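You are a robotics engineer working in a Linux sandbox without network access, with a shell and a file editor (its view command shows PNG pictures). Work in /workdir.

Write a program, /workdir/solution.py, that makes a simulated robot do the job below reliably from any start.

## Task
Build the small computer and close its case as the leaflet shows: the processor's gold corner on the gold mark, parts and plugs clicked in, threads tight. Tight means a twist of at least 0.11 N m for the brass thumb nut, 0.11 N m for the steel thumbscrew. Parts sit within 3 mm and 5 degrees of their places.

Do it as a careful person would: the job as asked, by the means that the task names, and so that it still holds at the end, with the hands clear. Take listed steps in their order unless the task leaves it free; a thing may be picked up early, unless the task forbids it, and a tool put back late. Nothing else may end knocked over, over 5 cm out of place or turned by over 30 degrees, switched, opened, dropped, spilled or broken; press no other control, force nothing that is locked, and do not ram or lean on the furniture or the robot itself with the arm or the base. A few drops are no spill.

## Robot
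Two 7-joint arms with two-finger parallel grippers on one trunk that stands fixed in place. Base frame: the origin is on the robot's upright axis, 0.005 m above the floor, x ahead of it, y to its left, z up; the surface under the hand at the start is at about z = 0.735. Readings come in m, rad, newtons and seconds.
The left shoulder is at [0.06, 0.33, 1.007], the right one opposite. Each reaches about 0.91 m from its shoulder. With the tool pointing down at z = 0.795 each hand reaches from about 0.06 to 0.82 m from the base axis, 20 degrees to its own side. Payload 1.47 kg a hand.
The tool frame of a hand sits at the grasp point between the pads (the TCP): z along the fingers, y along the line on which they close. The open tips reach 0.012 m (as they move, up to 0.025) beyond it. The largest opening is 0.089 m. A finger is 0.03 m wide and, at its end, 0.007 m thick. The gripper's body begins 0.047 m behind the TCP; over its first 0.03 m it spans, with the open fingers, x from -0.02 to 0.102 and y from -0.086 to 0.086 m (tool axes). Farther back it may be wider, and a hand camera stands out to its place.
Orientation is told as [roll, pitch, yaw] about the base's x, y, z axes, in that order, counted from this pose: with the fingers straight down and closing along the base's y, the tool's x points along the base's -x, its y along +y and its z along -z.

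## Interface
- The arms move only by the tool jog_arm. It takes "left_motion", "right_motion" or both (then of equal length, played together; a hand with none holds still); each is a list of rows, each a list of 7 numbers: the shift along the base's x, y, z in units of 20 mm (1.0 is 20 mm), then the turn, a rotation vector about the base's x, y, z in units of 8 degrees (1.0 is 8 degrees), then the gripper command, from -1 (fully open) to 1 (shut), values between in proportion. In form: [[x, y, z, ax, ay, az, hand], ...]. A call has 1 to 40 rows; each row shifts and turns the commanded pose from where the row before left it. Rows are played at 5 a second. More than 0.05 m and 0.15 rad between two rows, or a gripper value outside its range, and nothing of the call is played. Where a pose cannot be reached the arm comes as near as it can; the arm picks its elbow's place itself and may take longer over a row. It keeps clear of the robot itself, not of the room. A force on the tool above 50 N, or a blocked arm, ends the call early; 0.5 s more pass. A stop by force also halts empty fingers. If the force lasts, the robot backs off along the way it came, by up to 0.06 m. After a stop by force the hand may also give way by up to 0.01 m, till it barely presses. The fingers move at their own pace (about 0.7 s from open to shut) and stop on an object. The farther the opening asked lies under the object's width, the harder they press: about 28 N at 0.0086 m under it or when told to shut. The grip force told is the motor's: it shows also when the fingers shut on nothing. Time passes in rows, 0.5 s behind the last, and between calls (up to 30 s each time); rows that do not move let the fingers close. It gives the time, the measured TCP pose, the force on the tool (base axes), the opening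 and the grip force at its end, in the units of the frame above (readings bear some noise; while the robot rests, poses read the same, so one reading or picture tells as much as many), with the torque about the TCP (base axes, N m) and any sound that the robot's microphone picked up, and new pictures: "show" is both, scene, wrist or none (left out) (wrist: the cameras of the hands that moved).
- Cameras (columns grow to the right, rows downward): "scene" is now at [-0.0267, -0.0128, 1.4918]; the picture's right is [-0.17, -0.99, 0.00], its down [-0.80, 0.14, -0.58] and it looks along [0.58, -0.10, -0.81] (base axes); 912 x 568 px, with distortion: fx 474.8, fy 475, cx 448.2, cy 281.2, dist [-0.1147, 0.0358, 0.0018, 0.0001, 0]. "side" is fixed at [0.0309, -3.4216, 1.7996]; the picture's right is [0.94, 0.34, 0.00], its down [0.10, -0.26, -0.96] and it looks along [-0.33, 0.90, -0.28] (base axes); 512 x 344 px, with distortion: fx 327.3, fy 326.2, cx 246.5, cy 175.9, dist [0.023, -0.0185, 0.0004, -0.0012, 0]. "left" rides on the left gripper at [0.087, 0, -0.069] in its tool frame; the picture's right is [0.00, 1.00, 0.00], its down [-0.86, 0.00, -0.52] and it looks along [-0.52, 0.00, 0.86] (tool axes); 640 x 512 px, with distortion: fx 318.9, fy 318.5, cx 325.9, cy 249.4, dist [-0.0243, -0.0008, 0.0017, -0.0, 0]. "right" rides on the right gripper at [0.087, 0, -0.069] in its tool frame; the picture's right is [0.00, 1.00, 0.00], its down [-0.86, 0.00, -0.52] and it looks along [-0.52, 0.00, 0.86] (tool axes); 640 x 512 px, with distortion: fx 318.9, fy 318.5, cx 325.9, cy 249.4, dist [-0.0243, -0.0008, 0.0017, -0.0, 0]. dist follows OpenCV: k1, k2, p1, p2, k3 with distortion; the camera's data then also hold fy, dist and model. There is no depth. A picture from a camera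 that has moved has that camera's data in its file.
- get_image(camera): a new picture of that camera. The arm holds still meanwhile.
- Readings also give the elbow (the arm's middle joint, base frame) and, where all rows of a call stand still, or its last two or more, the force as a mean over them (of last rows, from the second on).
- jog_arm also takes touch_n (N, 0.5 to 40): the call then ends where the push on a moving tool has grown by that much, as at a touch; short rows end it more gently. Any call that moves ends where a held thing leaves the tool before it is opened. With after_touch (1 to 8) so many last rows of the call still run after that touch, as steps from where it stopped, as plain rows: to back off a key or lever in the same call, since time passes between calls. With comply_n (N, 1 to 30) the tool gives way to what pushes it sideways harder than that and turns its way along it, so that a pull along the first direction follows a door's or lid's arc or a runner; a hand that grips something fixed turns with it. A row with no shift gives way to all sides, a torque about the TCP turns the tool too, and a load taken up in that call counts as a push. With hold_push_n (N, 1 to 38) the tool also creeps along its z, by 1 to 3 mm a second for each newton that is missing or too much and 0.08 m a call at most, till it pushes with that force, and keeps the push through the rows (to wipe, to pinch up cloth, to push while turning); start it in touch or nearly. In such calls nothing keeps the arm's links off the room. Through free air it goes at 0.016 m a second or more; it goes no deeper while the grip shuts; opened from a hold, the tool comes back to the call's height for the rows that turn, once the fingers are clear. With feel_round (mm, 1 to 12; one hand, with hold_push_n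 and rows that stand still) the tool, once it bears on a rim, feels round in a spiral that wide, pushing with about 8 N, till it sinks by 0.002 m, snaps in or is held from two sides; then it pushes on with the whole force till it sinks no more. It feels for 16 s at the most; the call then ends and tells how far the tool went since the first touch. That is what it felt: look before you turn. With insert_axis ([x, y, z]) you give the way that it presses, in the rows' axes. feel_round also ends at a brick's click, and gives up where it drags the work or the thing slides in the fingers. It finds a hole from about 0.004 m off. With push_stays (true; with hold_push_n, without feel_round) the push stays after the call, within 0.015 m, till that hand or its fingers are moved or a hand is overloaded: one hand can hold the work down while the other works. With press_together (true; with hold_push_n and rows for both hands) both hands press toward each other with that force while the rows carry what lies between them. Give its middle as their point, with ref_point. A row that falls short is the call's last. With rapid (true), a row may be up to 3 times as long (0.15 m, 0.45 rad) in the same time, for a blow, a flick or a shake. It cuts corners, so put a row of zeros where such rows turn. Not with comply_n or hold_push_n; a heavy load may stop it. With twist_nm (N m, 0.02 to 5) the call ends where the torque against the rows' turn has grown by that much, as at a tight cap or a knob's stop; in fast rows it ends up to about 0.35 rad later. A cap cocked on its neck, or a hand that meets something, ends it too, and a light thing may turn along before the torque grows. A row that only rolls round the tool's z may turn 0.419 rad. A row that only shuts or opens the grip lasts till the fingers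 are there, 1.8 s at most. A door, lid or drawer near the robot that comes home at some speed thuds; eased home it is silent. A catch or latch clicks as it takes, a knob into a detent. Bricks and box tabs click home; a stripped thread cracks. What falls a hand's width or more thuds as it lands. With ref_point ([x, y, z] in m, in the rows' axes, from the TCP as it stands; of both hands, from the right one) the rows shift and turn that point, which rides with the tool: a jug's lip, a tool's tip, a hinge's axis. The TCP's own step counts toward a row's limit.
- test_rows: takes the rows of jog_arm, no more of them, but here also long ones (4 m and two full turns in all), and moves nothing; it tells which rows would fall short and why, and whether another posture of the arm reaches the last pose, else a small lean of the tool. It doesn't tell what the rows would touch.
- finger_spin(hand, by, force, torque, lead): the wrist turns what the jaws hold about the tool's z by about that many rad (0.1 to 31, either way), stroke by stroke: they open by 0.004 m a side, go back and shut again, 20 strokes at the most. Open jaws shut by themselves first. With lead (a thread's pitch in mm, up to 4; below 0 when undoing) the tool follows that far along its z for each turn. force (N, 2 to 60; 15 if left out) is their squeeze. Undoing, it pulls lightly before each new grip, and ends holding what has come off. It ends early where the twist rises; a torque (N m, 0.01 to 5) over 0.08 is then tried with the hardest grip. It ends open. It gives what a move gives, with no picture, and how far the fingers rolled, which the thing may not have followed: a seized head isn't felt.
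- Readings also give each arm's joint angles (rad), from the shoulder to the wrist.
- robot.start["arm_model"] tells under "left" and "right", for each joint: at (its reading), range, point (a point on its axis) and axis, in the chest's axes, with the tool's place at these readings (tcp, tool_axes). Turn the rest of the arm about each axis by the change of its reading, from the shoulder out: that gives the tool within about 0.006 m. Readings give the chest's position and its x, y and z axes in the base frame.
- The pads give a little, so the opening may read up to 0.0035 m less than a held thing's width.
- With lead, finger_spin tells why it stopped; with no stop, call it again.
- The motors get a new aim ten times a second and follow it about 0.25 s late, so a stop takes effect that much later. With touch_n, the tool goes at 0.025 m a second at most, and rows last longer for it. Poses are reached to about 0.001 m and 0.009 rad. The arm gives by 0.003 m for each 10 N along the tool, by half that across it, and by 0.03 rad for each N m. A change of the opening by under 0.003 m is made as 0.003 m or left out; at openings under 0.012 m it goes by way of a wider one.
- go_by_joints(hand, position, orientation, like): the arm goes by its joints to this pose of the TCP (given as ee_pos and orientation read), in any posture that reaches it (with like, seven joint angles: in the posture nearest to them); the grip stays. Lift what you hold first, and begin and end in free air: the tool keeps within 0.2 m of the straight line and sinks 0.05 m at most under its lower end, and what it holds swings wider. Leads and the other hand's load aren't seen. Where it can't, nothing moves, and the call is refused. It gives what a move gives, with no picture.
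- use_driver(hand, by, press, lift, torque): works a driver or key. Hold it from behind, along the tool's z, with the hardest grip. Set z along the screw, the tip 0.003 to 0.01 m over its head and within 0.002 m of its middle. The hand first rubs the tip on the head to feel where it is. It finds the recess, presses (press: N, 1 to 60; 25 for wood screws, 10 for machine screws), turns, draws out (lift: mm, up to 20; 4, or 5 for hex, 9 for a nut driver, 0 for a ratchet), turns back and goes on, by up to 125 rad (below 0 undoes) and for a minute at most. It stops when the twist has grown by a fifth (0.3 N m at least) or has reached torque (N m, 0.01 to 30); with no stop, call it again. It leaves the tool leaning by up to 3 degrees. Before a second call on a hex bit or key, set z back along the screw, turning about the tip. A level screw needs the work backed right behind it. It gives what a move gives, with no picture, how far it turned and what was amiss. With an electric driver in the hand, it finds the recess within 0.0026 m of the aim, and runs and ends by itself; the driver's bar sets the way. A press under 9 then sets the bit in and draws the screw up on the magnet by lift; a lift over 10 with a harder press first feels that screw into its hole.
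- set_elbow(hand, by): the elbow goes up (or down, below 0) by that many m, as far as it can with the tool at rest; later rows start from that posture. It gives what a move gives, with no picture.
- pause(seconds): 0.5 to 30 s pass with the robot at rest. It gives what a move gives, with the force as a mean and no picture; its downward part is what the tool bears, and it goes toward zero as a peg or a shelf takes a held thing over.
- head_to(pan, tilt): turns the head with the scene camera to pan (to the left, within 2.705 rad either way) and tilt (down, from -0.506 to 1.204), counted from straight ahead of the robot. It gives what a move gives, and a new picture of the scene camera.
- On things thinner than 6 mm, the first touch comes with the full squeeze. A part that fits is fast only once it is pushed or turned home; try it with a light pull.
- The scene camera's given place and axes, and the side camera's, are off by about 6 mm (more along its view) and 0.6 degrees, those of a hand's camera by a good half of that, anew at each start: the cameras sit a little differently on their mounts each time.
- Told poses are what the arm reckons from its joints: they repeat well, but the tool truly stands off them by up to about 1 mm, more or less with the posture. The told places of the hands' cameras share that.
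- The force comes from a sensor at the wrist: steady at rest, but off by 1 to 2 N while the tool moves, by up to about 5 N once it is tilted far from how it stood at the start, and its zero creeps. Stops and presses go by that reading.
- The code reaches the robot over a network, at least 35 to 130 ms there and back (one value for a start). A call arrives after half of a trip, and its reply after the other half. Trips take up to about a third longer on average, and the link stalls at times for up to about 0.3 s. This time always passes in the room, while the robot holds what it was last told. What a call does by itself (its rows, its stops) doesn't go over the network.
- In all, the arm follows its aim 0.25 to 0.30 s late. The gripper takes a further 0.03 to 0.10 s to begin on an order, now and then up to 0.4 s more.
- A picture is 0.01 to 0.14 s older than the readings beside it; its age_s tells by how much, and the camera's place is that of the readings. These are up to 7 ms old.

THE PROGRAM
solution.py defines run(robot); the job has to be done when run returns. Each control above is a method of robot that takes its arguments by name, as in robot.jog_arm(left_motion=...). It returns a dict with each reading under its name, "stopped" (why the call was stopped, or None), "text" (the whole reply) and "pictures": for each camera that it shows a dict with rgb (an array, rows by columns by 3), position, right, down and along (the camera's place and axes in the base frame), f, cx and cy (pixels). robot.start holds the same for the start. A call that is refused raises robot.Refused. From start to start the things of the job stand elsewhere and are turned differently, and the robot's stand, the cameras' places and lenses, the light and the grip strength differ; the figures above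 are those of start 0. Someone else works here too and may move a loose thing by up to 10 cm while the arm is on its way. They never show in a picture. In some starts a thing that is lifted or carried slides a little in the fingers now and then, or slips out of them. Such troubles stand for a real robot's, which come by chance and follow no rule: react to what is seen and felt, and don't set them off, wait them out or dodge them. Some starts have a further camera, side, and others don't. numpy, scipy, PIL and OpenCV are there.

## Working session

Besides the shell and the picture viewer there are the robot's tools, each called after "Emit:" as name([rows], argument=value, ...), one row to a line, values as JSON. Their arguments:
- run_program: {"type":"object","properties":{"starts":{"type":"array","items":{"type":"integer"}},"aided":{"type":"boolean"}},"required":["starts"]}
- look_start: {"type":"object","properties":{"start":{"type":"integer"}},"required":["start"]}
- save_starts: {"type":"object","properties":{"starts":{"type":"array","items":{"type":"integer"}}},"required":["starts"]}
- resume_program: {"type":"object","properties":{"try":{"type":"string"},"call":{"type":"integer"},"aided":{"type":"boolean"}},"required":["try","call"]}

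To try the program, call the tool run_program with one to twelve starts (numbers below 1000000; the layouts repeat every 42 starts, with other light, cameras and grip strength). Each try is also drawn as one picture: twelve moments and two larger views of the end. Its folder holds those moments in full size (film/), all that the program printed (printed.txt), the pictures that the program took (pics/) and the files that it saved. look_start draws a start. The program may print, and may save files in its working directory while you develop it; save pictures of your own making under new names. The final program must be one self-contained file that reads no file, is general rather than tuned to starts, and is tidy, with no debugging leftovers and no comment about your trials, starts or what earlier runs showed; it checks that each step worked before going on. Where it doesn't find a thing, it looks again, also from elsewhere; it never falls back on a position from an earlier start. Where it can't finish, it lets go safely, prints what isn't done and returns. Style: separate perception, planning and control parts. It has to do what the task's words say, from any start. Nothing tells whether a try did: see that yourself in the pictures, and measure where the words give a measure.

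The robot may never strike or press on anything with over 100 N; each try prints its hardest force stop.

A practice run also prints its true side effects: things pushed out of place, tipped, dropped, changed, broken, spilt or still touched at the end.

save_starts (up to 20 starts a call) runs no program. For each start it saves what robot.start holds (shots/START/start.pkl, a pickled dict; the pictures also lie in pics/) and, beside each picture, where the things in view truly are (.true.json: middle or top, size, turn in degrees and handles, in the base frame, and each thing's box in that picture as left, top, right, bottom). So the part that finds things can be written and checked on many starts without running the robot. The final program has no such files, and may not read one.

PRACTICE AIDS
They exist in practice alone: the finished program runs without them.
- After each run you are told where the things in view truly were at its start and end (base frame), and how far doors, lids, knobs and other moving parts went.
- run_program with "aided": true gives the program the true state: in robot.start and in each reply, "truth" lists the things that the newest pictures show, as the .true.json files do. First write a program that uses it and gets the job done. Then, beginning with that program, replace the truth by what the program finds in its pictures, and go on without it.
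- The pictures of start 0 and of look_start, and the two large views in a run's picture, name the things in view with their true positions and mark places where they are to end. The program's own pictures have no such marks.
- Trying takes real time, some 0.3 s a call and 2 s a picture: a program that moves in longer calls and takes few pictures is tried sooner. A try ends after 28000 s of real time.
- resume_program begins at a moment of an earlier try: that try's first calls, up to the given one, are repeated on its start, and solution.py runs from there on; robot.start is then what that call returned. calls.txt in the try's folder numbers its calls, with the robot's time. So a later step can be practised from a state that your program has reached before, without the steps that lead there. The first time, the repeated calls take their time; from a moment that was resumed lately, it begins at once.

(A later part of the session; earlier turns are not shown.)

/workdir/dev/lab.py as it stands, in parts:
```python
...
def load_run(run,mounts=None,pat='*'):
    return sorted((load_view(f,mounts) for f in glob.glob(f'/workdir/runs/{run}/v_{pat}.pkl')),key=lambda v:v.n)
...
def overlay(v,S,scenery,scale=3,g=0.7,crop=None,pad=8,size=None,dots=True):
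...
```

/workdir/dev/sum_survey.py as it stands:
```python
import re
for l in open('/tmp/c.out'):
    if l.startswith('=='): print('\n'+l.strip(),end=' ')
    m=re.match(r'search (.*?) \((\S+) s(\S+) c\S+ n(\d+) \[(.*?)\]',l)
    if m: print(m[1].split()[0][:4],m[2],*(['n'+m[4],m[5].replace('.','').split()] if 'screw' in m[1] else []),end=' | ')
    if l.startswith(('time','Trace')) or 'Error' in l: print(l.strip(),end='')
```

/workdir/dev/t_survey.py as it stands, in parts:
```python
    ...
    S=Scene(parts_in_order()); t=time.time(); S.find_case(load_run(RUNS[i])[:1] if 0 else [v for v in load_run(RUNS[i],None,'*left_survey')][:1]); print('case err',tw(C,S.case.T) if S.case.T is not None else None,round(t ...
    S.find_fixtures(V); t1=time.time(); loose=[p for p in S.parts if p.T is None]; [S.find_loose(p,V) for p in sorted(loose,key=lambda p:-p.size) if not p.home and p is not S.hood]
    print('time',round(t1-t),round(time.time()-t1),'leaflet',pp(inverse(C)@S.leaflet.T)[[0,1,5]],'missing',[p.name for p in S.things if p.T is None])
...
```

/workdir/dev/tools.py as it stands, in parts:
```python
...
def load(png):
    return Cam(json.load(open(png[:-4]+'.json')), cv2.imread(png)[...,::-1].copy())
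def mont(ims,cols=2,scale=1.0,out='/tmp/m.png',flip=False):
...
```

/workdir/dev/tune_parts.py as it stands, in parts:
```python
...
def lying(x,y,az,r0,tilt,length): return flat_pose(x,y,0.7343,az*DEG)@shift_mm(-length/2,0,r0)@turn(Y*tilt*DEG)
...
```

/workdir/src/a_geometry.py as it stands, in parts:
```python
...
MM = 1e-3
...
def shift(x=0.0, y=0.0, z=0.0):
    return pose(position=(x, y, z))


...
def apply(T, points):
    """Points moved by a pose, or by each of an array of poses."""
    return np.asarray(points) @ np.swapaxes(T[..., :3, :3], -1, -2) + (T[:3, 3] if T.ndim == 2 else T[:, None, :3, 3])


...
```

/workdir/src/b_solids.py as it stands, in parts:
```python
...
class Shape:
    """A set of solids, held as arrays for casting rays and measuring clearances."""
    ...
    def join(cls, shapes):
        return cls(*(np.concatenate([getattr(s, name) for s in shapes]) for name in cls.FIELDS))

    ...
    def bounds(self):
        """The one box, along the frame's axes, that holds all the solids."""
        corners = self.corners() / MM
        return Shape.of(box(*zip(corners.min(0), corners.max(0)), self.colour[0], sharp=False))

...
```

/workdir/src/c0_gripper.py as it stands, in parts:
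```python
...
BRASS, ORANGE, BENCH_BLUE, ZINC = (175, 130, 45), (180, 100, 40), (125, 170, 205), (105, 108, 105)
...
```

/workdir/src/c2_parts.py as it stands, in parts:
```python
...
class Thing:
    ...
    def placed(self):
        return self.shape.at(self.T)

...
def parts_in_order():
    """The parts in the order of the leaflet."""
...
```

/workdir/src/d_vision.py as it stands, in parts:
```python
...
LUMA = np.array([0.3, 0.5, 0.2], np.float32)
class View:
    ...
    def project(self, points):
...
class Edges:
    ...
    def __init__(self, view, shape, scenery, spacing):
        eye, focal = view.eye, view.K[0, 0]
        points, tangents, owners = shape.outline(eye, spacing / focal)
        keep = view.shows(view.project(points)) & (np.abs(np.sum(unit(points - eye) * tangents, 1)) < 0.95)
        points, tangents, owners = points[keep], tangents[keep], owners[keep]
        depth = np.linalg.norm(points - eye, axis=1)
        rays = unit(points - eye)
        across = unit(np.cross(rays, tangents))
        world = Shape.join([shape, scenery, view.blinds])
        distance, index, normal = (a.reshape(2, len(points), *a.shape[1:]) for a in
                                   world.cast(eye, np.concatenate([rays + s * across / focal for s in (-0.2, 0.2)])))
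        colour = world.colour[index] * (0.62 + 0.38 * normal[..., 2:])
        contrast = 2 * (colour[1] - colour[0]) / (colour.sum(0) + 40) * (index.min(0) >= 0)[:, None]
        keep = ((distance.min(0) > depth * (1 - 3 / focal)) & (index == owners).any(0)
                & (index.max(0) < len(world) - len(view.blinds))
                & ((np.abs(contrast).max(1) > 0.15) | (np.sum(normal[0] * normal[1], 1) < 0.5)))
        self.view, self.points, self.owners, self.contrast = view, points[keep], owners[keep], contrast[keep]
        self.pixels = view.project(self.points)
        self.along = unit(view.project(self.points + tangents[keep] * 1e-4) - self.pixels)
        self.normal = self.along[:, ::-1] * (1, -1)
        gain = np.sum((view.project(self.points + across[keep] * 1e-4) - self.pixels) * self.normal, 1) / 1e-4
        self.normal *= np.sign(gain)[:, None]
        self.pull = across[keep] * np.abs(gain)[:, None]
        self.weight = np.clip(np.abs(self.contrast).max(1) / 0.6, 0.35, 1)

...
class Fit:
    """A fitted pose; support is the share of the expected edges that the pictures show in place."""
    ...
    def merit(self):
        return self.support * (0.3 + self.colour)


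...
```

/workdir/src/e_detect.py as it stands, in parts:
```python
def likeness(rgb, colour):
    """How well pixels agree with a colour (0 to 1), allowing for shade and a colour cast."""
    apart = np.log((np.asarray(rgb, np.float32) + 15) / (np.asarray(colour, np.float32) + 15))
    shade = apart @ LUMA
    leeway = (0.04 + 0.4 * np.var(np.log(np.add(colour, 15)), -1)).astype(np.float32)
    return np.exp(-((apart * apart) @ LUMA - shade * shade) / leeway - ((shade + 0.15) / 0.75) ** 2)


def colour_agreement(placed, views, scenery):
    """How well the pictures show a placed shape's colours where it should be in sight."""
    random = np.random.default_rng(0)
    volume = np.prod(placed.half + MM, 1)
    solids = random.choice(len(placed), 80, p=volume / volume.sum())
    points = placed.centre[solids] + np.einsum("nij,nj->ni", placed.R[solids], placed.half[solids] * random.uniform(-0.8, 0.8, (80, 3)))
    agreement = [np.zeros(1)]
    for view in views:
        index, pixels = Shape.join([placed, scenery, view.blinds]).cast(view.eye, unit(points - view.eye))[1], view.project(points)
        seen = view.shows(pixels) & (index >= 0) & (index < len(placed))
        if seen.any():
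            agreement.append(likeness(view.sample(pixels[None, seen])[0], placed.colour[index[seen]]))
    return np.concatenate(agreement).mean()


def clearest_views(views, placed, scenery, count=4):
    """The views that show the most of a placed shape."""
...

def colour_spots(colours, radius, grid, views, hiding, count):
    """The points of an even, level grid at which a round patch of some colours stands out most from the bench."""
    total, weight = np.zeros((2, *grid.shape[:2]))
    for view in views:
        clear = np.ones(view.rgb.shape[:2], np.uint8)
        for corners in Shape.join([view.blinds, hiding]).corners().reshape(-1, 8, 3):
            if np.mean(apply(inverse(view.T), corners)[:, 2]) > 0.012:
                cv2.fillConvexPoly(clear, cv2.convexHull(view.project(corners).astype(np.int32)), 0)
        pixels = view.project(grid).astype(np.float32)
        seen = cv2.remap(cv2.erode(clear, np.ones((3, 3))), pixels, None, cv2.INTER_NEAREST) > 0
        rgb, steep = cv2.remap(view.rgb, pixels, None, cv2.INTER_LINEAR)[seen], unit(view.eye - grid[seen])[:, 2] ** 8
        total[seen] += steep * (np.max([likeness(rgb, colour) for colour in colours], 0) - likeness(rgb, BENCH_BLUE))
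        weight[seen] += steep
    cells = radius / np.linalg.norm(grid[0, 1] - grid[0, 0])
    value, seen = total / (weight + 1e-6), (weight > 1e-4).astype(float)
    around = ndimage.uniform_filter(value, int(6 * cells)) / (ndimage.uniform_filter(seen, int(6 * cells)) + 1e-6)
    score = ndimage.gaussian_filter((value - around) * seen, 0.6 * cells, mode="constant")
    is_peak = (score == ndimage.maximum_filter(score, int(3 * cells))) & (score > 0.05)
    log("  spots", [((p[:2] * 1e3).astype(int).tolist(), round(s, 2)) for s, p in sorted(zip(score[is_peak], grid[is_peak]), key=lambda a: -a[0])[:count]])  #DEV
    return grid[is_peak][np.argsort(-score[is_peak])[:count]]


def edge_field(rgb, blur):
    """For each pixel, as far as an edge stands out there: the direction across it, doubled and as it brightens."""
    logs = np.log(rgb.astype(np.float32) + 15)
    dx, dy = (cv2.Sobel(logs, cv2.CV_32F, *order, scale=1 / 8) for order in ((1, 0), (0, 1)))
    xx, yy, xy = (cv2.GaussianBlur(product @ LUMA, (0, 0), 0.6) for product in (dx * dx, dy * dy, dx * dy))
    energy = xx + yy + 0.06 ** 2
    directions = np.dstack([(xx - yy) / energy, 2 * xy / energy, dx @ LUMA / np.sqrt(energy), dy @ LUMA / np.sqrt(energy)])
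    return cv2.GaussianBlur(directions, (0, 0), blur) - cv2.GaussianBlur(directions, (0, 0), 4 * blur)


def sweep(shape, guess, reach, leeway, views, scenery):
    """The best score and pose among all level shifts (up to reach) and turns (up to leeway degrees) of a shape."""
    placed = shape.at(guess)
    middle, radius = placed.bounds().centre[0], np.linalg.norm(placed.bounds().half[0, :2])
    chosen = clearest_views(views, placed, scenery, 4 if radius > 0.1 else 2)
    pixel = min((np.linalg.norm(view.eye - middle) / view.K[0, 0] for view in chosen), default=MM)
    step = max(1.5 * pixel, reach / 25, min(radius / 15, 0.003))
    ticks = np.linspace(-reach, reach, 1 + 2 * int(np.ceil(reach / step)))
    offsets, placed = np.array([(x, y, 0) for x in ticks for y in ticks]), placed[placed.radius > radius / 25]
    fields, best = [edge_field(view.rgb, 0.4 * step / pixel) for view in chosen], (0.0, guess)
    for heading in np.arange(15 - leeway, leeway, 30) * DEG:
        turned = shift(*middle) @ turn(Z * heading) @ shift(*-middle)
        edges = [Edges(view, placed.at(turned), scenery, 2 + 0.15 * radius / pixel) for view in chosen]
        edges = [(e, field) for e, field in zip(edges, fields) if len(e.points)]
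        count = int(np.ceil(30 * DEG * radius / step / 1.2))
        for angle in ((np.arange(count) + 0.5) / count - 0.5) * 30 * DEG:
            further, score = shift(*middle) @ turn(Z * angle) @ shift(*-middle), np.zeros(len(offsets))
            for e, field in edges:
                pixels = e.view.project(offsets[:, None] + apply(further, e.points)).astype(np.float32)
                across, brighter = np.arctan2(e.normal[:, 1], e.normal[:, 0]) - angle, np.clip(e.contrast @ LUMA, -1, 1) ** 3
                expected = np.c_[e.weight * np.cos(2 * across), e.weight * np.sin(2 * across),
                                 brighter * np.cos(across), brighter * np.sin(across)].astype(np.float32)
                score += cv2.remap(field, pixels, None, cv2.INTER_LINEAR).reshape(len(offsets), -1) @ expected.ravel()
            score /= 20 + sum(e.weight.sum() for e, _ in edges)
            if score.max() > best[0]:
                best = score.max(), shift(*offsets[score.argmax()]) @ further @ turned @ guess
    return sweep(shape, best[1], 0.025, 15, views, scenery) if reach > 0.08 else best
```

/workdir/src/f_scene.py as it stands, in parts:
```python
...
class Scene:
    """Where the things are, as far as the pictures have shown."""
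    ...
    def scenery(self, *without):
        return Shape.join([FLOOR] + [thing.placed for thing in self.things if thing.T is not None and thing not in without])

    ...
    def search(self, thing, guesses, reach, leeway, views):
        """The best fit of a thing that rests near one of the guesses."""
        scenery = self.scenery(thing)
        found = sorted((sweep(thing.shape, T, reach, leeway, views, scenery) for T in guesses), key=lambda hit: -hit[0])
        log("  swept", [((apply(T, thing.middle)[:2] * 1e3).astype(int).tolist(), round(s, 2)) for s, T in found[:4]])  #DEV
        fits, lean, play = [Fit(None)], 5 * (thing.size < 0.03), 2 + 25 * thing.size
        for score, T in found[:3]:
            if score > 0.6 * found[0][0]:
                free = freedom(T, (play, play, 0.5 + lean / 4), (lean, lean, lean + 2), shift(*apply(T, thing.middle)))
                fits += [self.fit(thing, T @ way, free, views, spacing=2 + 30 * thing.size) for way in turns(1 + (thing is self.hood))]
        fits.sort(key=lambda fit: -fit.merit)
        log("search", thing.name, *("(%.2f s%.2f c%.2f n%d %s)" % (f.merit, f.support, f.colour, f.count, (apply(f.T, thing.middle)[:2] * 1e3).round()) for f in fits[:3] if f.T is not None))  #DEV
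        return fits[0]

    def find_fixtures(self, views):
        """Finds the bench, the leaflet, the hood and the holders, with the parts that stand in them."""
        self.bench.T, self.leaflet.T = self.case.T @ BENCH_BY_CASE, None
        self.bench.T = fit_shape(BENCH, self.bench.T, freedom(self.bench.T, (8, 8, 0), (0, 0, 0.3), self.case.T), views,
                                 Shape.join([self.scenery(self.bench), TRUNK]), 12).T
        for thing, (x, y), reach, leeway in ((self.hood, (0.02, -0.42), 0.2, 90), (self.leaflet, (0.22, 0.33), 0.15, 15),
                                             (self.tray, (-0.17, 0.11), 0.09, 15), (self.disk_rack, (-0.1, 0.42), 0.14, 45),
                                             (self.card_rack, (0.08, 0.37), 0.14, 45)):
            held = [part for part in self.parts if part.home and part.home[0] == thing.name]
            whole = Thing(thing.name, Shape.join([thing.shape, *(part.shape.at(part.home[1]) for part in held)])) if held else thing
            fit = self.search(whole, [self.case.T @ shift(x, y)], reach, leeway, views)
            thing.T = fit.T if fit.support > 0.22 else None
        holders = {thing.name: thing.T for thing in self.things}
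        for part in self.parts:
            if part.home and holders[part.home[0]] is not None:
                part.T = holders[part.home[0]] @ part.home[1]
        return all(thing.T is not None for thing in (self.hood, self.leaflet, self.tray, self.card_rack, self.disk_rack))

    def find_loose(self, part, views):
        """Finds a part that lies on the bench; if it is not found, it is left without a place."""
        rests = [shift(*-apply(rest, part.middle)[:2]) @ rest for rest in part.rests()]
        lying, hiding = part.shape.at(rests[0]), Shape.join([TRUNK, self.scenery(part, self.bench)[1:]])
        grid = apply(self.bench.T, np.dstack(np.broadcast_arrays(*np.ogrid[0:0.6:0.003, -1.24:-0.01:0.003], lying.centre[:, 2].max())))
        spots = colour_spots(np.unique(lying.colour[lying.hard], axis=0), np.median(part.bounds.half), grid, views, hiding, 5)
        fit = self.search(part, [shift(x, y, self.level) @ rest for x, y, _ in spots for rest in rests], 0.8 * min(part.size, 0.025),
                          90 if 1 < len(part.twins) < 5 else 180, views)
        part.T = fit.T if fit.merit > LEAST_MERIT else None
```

```bash
cd /workdir && awk '/^==/{s=$3} (s==0||s==1||s==2||s==4||s==7||s==8){print s": "$0}' /tmp/c.out | grep -B2 -E "front thumb|left thumbscrew \(" | grep -v "^--" | cut -c1-150; awk '/^==/{s=$3} s==3' /tmp/c.out | grep -B1 "search hood"; python3 -c "
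import sys; sys.path.insert(0,'dev')
from tools import mont
mont([f'/tmp/s{i}.png' for i in range(12)],2,0.9)"
```

```text
0:   spots [([722, 155], 0.8), ([613, 457], 0.64), ([940, 491], 0.45), ([848, -10], 0.42), ([350, 37], 0.4)]
0:   swept [([337, 38], 0.1), ([627, 463], 0.1), ([921, 508], 0.09), ([734, 144], 0.08)]
0: search front thumb nut (0.19 s0.33 c0.28 n163 [627. 464.]) (0.14 s0.26 c0.25 n202 [335.  36.]) (0.13 s0.19 c0.39 n93 [919. 510.])
0:   spots [([347, 37], 0.5), ([434, 155], 0.47), ([939, 488], 0.43), ([627, 448], 0.31), ([422, -589], 0.28)]
0:   swept [([338, 33], 0.12), ([356, 33], 0.1), ([956, 502], 0.08), ([613, 450], 0.07)]
0: search left thumbscrew (0.30 s0.26 c0.86 n39 [955. 503.]) (0.26 s0.27 c0.67 n197 [357.  33.]) (0.24 s0.25 c0.63 n197 [340.  40.])
0:   swept [([338, 33], 0.12), ([356, 33], 0.1), ([970, 500], 0.09), ([977, 499], 0.08)]
0: search right thumbscrew (0.37 s0.31 c0.86 n31 [970. 501.]) (0.26 s0.27 c0.67 n197 [357.  33.]) (0.24 s0.25 c0.63 n197 [340.  40.])
0: time 7 12 leaflet [243.74 326.27   1.36] missing ['front thumb nut']
1:   spots [([312, -8], 0.84), ([444, 121], 0.46), ([462, 120], 0.45), ([400, 113], 0.35), ([825, -16], 0.34)]
1:   swept [([329, 2], 0.09), ([445, 130], 0.08), ([380, 104], 0.07), ([445, 130], 0.07)]
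1: search front thumb nut (0.24 s0.38 c0.31 n236 [443. 130.]) (0.09 s0.19 c0.17 n210 [323.   6.]) (0.09 s0.18 c0.18 n164 [382. 105.])
1:   spots [([263, -259], 0.46), ([286, -107], 0.43), ([813, -14], 0.41), ([314, -12], 0.35), ([729, 151], 0.35)]
1:   swept [([807, -5], 0.13), ([263, -253], 0.11), ([257, -259], 0.11), ([282, -110], 0.11)]
1: search left thumbscrew (0.60 s0.52 c0.84 n133 [ 262. -256.]) (0.45 s0.41 c0.79 n108 [ 259. -258.]) (0.24 s0.27 c0.58 n32 [807.  -1.])
1:   swept [([807, -5], 0.13), ([282, -110], 0.11), ([322, -17], 0.08), ([723, 151], 0.08)]
1: search right thumbscrew (0.49 s0.46 c0.77 n165 [ 283. -111.]) (0.24 s0.27 c0.58 n32 [807.  -1.]) (0.12 s0.22 c0.25 n199 [320. -18.])
1: time 7 13 leaflet [227.94 340.29   7.94] missing ['front thumb nut']
2:   spots [([412, 15], 0.76), ([460, 132], 0.69), ([407, 39], 0.53), ([399, 83], 0.37), ([870, 110], 0.34)]
2:   swept [([409, 29], 0.13), ([409, 29], 0.11), ([480, 135], 0.09), ([386, 75], 0.08)]
2: search front thumb nut (0.74 s0.66 c0.82 n212 [409.  30.]) (0.73 s0.66 c0.82 n212 [409.  30.]) (0.15 s0.25 c0.30 n184 [480. 136.])
2:   spots [([396, 83], 0.31), ([775, 262], 0.18), ([922, 182], 0.18), ([945, 226], 0.16), ([792, 216], 0.16)]
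2:   swept [([396, 86], 0.13), ([405, 86], 0.11), ([802, 216], 0.07), ([773, 261], 0.07)]
2: search left thumbscrew (0.56 s0.50 c0.83 n202 [397.  86.]) (0.38 s0.42 c0.61 n152 [404.  86.])
4:   spots [([406, -152], 0.82), ([397, 238], 0.65), ([518, -204], 0.48), ([1040, -469], 0.42), ([815, 185], 0.42)]
4:   swept [([408, -135], 0.13), ([529, -209], 0.08), ([400, 247], 0.08), ([1036, -480], 0.07)]
4: search front thumb nut (0.73 s0.69 c0.75 n217 [ 405. -136.]) (0.13 s0.25 c0.23 n193 [ 530. -206.])
4:   spots [([515, -205], 0.54), ([334, 216], 0.44), ([830, 189], 0.31), ([428, 236], 0.3), ([874, 197], 0.29)]
4:   swept [([339, 219], 0.1), ([336, 219], 0.1), ([528, -203], 0.09), ([518, -205], 0.08)]
4: search left thumbscrew (0.34 s0.42 c0.50 n164 [ 527. -205.]) (0.33 s0.36 c0.61 n147 [337. 219.]) (0.32 s0.36 c0.60 n106 [337. 219.])
7:   spots [([413, -229], 0.97), ([537, 231], 0.76), ([817, -128], 0.5), ([788, 94], 0.44), ([439, 215], 0.41)]
7:   swept [([394, -229], 0.16), ([443, 221], 0.1), ([808, 87], 0.08), ([809, -110], 0.07)]
7: search front thumb nut (0.53 s0.58 c0.61 n217 [ 394. -230.]) (0.12 s0.25 c0.17 n175 [444. 220.])
7:   spots [([817, -128], 0.61), ([694, -274], 0.43), ([791, 94], 0.36), ([439, 215], 0.34), ([452, 253], 0.31)]
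7:   swept [([690, -272], 0.12), ([440, 226], 0.11), ([444, 238], 0.09), ([828, -129], 0.08)]
7: search left thumbscrew (0.20 s0.23 c0.61 n163 [ 689. -276.]) (0.20 s0.26 c0.46 n94 [438. 228.]) (0.11 s0.18 c0.33 n119 [440. 239.])
8:   spots [([479, -48], 0.66), ([502, 282], 0.58), ([483, -18], 0.54), ([942, 123], 0.39), ([926, 544], 0.38)]
8:   swept [([482, -33], 0.11), ([483, -33], 0.11), ([518, 287], 0.07), ([939, 545], 0.06)]
8: search front thumb nut (0.57 s0.58 c0.68 n213 [482. -34.]) (0.56 s0.57 c0.68 n214 [482. -34.])
8:   spots [([427, -168], 0.33), ([928, 550], 0.31), ([903, 325], 0.3), ([495, 200], 0.3), ([963, 118], 0.26)]
8:   swept [([492, 197], 0.08), ([495, 194], 0.07), ([435, -173], 0.07), ([899, 320], 0.07)]
8: search left thumbscrew (0.48 s0.42 c0.84 n161 [492. 198.]) (0.29 s0.26 c0.81 n163 [497. 199.]) (0.21 s0.22 c0.62 n182 [ 436. -171.])
  swept [([518, -397], 0.24)]
search hood (0.05 s0.06 c0.66 n4060 [ 517. -398.]) (0.04 s0.04 c0.65 n4433 [ 518. -397.])
```

View /tmp/m.png

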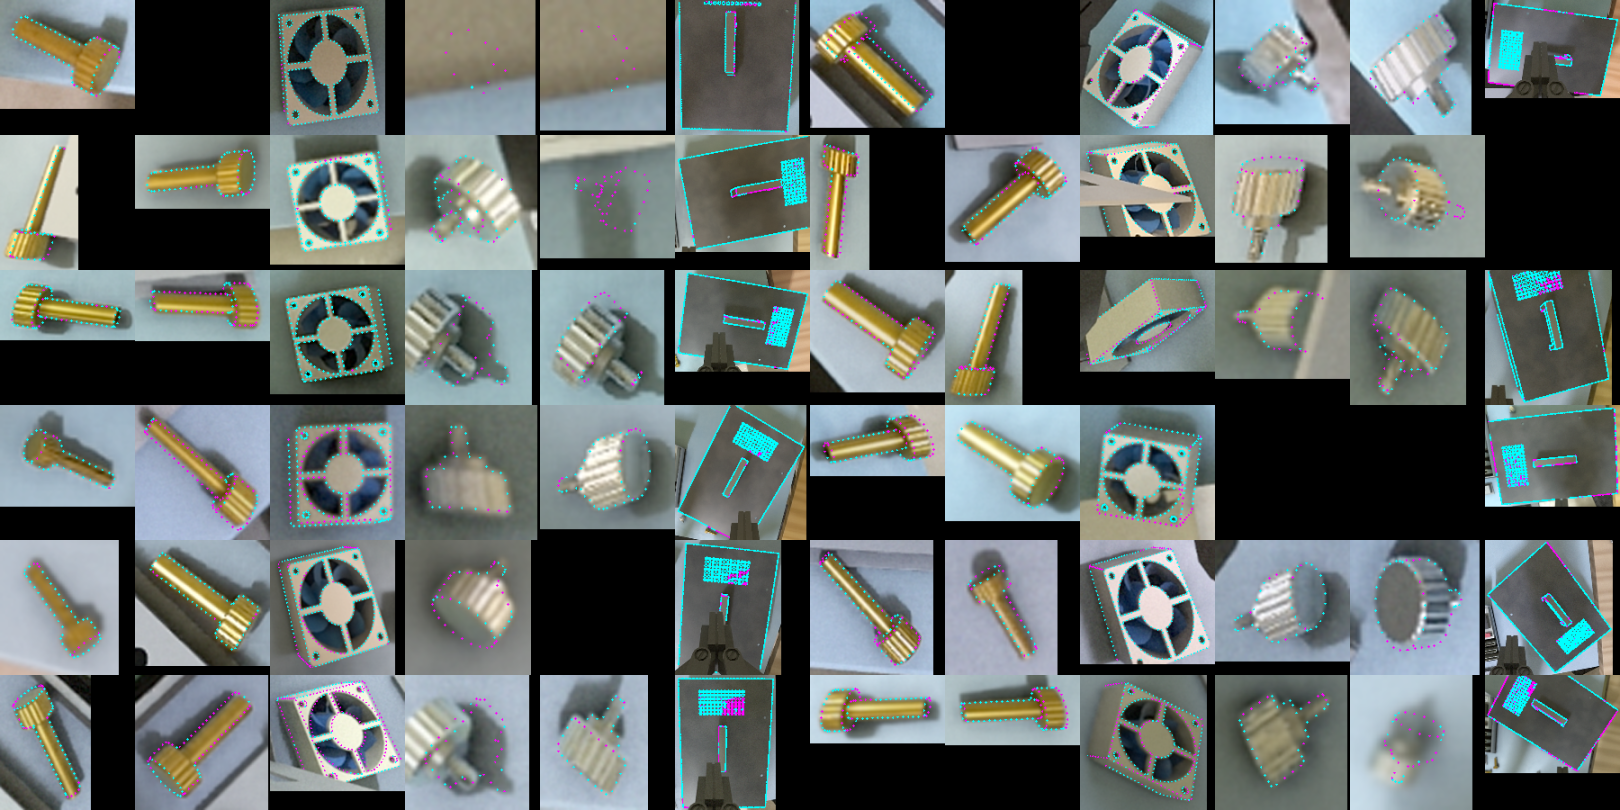

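```bash
cd /workdir && python3 - <<'E'
def rep(f,a,b):
    s=open(f).read(); assert s.count(a)==1,(f,a,s.count(a)); open(f,'w').write(s.replace(a,b))
f='src/e_detect.py'
rep(f,'''def colour_agreement(''','''def kinship(rgb, shape):
    """How much more pixels look like a shape than like the bench."""
    return np.max([likeness(rgb, colour) for colour in np.unique(shape.colour[shape.hard], axis=0)], 0) - likeness(rgb, BENCH_BLUE)


def colour_agreement(''')
rep(f,'colour_spots(colours,','colour_spots(shape,')
rep(f,"patch of some colours","patch of a shape's colours")
rep(f,"(np.max([likeness(rgb, colour) for colour in colours], 0) - likeness(rgb, BENCH_BLUE))","kinship(rgb, shape)")
rep(f,'''def edge_field(rgb, blur):
    """For each pixel, as far as an edge stands out there: the direction across it, doubled and as it brightens."""''','''def edge_field(rgb, shape, blur):
    """For each pixel: the doubled direction across the edge there, and the way toward a shape's colours."""''')
rep(f,'''    directions = np.dstack([(xx - yy) / energy, 2 * xy / energy, dx @ LUMA / np.sqrt(energy), dy @ LUMA / np.sqrt(energy)])
''','''    directions = np.dstack([(xx - yy) / energy, 2 * xy / energy, *np.gradient(4 * kinship(rgb, shape))[::-1]]).astype(np.float32)
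''')
rep(f,'''    fields, best = [edge_field(view.rgb, 0.4 * step / pixel) for view in chosen], (0.0, guess)
''','''    fields, best = [], (0.0, guess)
    for view in chosen:
        around = np.maximum(view.project(middle + Shape.CORNERS * (placed.bounds().radius[0] + reach + 5 * step)), 0).astype(int)
        window = np.s_[around[:, 1].min():around[:, 1].max() + 9, around[:, 0].min():around[:, 0].max() + 9]
        fields.append(np.zeros((*view.rgb.shape[:2], 4), np.float32))
        fields[-1][window] = edge_field(view.rgb[window], shape, 0.4 * step / pixel)
''')
rep(f,'''                across, brighter = np.arctan2(e.normal[:, 1], e.normal[:, 0]) - angle, np.clip(e.contrast @ LUMA, -1, 1) ** 3
''','''                across = np.arctan2(e.normal[:, 1], e.normal[:, 0]) - angle
''')
rep(f,"brighter * np.cos(across), brighter * np.sin(across)","e.inward * np.cos(across), e.inward * np.sin(across)")
f='src/d_vision.py'
rep(f,'''        self.pixels = view.project(self.points)
''','''        self.inward = np.diff((index[:, keep] < len(shape)).astype(int), axis=0)[0]
        self.pixels = view.project(self.points)
''')
rep(f,"self.support * (0.3 + self.colour)","self.support * (0.3 + self.colour) * min(1, self.count / 80)")
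f='src/f_scene.py'
rep(f,"colour_spots(np.unique(lying.colour[lying.hard], axis=0),","colour_spots(part.shape,")
rep(f,"fits, lean, play = [Fit(None)], 5 * (thing.size < 0.03), 2 + 25 * thing.size","fits, lean, play = [Fit(None)], 5 * (thing.size < 0.03), 1.2 + 8 * thing.size")
rep(f,'''        for thing, (x, y), reach, leeway in ((self.hood, (0.02, -0.42), 0.2, 90), (self.leaflet, (0.22, 0.33), 0.15, 15),
                                             (self.tray, (-0.17, 0.11), 0.09, 15), (self.disk_rack, (-0.1, 0.42), 0.14, 45),
                                             (self.card_rack, (0.08, 0.37), 0.14, 45)):''','''        for thing, xs, y, leeway in ((self.hood, (-0.08, 0.04, 0.16), -0.43, 90), (self.leaflet, (0.22,), 0.33, 15),
                                     (self.tray, (-0.17,), 0.11, 15), (self.disk_rack, (-0.1,), 0.42, 60),
                                     (self.card_rack, (0.08,), 0.37, 45)):''')
rep(f,"[self.case.T @ shift(x, y)], reach, leeway","[self.case.T @ shift(x, y) for x in xs], 0.14, leeway")
rep('dev/t_survey.py',"key=lambda p:-p.size","key=lambda p:-np.prod(p.bounds.half)")
E
cat > dev/rep.py <<'E'
def rep(f,a,b):
    f='/workdir/'+f; s=open(f).read(); assert s.count(a)==1,(f,a,s.count(a)); open(f,'w').write(s.replace(a,b))
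def between(f,a,b,new):
    f='/workdir/'+f; s=open(f).read(); assert s.count(a)==1,(f,a,s.count(a)); i=s.index(a); j=s.index(b,i+1) if b else len(s); open(f,'w').write(s[:i]+new+s[j:])
E
export OMP_NUM_THREADS=1 OPENBLAS_NUM_THREADS=1; (python3 dev/t_survey.py 0 1 2 3 4 5 > /tmp/a.out 2>&1 &  python3 dev/t_survey.py 6 7 8 9 10 11 > /tmp/b.out 2>&1; wait); cat /tmp/a.out /tmp/b.out > /tmp/c.out; python3 dev/sum_survey.py | tr -d "'" | sed 's/leaflet .*missing//'
```

```text
== start 0 hood 0.44 | leaf 0.65 | tray 0.62 | disk 0.49 | card 0.45 | cool 0.74 | case 0.61 | heat 0.49 | rear 0.74 | fron 0.69 | left 0.66 n210 [351, 37] | righ 0.53 n169 [433, 158] | time 14 11  []
== start 1 hood 0.87 | leaf 0.57 | tray 0.43 | disk 0.47 | card 0.47 | cool 0.68 | case 0.63 | heat 0.56 | rear 0.62 | fron 0.61 | left 0.50 n134 [263, -254] | righ 0.50 n162 [283, -111] | time 13 12  []
== start 2 hood 0.83 | leaf 0.62 | tray 0.59 | disk 0.44 | card 0.39 | cool 0.52 | case 0.81 | heat 0.76 | rear 0.77 | fron 0.76 | left 0.56 n202 [397, 86] | righ 0.25 n134 [803, 216] | time 12 10  [right thumbscrew]
== start 3 hood 0.74 | leaf 0.46 | tray 0.52 | disk 0.38 | card 0.32 | cool 0.51 | case 0.67 | heat 0.52 | rear 0.75 | fron 0.66 | left 0.61 n148 [365, -204] | righ 0.54 n245 [533, -195] | time 14 11  []
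== start 4 hood 0.77 | leaf 0.56 | tray 0.58 | disk 0.43 | card 0.42 | cool 0.65 | case 0.59 | heat 0.63 | rear 0.77 | fron 0.62 | left 0.59 n215 [518, -205] | righ 0.34 n132 [336, 214] | time 13 11  []
== start 5 hood 0.79 | leaf 0.37 | tray 0.57 | disk 0.49 | card 0.39 | cool 0.66 | case 0.61 | heat 0.60 | rear 0.72 | fron 0.69 | left 0.54 n141 [822, -72] | righ 0.47 n181 [495, -296] | time 13 10  []
== start 6 hood 0.73 | leaf 0.46 | tray 0.64 | disk 0.47 | card 0.38 | cool 0.64 | case 0.64 | heat 0.42 | rear 0.73 | fron 0.65 | left 0.66 n174 [718, -113] | righ 0.59 n157 [313, -203] | time 14 11  []
== start 7 hood 0.67 | leaf 0.45 | tray 0.56 | disk 0.41 | card 0.32 | cool 0.58 | case 0.57 | heat 0.63 | rear 0.67 | fron 0.54 | left 0.55 n140 [811, -130] | righ 0.49 n172 [690, -271] | time 14 12  []
== start 8 hood 0.61 | leaf 0.41 | tray 0.63 | disk 0.39 | card 0.27 | cool 0.57 | case 0.66 | heat 0.59 | rear 0.90 | fron 0.56 | left 0.50 n160 [491, 198] | righ 0.39 n154 [426, -170] | time 13 9  []
== start 9 hood 0.80 | leaf 0.40 | tray 0.67 | disk 0.43 | card 0.37 | cool 0.56 | case 0.79 | heat 0.52 | rear 0.63 | fron 0.61 | left 0.60 n169 [426, -248] | righ 0.59 n153 [369, -275] | time 13 11  []
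== start 10 hood 0.49 | leaf 0.53 | tray 0.50 | disk 0.42 | card 0.30 | cool 0.48 | case 0.61 | heat 0.60 | rear 0.69 | fron 0.53 | left 0.44 n222 [438, -250] | righ 0.43 n202 [342, -80] | time 13 12  []
== start 11 hood 0.70 | leaf 0.46 | tray 0.56 | disk 0.52 | card 0.35 | cool 0.61 | case 0.50 | heat 0.38 | rear 0.68 | fron 0.61 | left 0.52 n188 [552, 219] | righ 0.35 n131 [324, -343] | time 14 11  []
```

```bash
cd /workdir
df -h /workdir | tail -1; du -sh runs; ls runs/008_start1 runs/008_start1/pics | head -60; head -8 runs/008_start1/calls.txt | cut -c1-200; head -5 runs/008_start1/log.txt | cut -c1-220
```

```text
/dev/vda        252G  2.2G   80G   3% /
515M	runs
runs/008_start1:
cal.pkl
calls.txt
film
film.png
found.pkl
log.txt
pics
printed.txt
solution.py
truth.pkl
v_005_right_survey.pkl
v_007_right_survey.pkl
v_009_right_survey.pkl
v_011_right_survey.pkl
v_015_left_survey.pkl
v_017_left_survey.pkl
v_019_left_survey.pkl
v_023_left_cal.pkl
v_026_left_cal.pkl
v_028_left_cal.pkl
v_030_left_cal.pkl
v_032_left_cal.pkl
v_038_right_cal.pkl
v_042_right_cal.pkl
v_044_right_cal.pkl
v_046_right_cal.pkl
v_048_right_cal.pkl

runs/008_start1/pics:
000_left.json
000_left.png
000_right.json
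000_right.png
000_scene.json
000_scene.png
000_side.json
000_side.png
006_right.json
006_right.png
009_right.json
009_right.png
011_right.json
011_right.png
013_right.json
013_right.png
018_left.json
018_left.png
020_left.json
020_left.png
023_left.json
023_left.png
029_left.json
029_left.png
032_left.json
032_left.png
035_left.json
035_left.png
037_left.json
037_left.png
1 3.4 s go_by_joints
2 4.7 s go_by_joints
3 6.1 s jog_arm
4 10.6 s go_by_joints
5 10.8 s get_image
6 12.9 s go_by_joints
7 13.1 s get_image
8 14.7 s go_by_joints
go left [ 400.  360. 1150.  180.    0.    0.] 0.15122514117073577 [-0.51 -0.44  0.3   1.92  0.13  1.65 -0.23] 2 cpu 0.09
   #1 t=3.4 L go_b  p [ 445.2  259.9 1105.4] err [-0.2 -0.2 -0. ] F [-0.2 -0.2  0.3] w 88.8  
   #2 t=4.7 L go_b  p [ 399.8  360.2 1150.3] err [-0.2  0.2  0.3] F [ 0.1 -0.1  0.4] w 88.8  
   #3 t=6.1 R jog_  p [ 405.4 -222.4 1071.6] err [ 0.2 -0.3 -0.1] F [ 0.2  0.2 -0.1] w 0.0  
go right [ 367.1  -150.   1092.37  180.    -23.13    0.  ] 0.16705318428564164 [ 0.6  -0.69  0.05  2.4  -0.23  1.12  0.72] 1 cpu 0.01
```

```bash
cd /workdir && cat > /tmp/x.py <<'E'
exec(open('/workdir/dev/lab.py').read())
RUNS={int(r.split('start')[1]):os.path.basename(r) for r in sorted(glob.glob('runs/00[68]_*'))}
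ims=[]
for i in (1,4):
    M,C=pickle.load(open(f'runs/{RUNS[i]}/cal.pkl','rb')); V=load_run(RUNS[i],M)
    S=Scene(parts_in_order())
    for th,T in zip(S.things,pickle.load(open(f'runs/{RUNS[i]}/found.pkl','rb'))): th.T=T
    P=[p for p in S.parts if p.tethered]; sh=Shape.join([p.placed for p in P])
    for v in clearest_views(V,sh,S.scenery(*P),3):
        px=v.project(apply(C,np.array([(x,y,z) for x in(-75,110) for y in(-175,-35) for z in (20,60)])*MM)); lo=np.maximum(px.min(0),0).astype(int); hi=px.max(0).astype(int)
        ims.append(overlay(v,sh,S.scenery(*P),crop=(*lo,*hi),size=520,g=0.6))
mont(ims,3,1)
E
python3 /tmp/x.py
```

```text
(no output)
```

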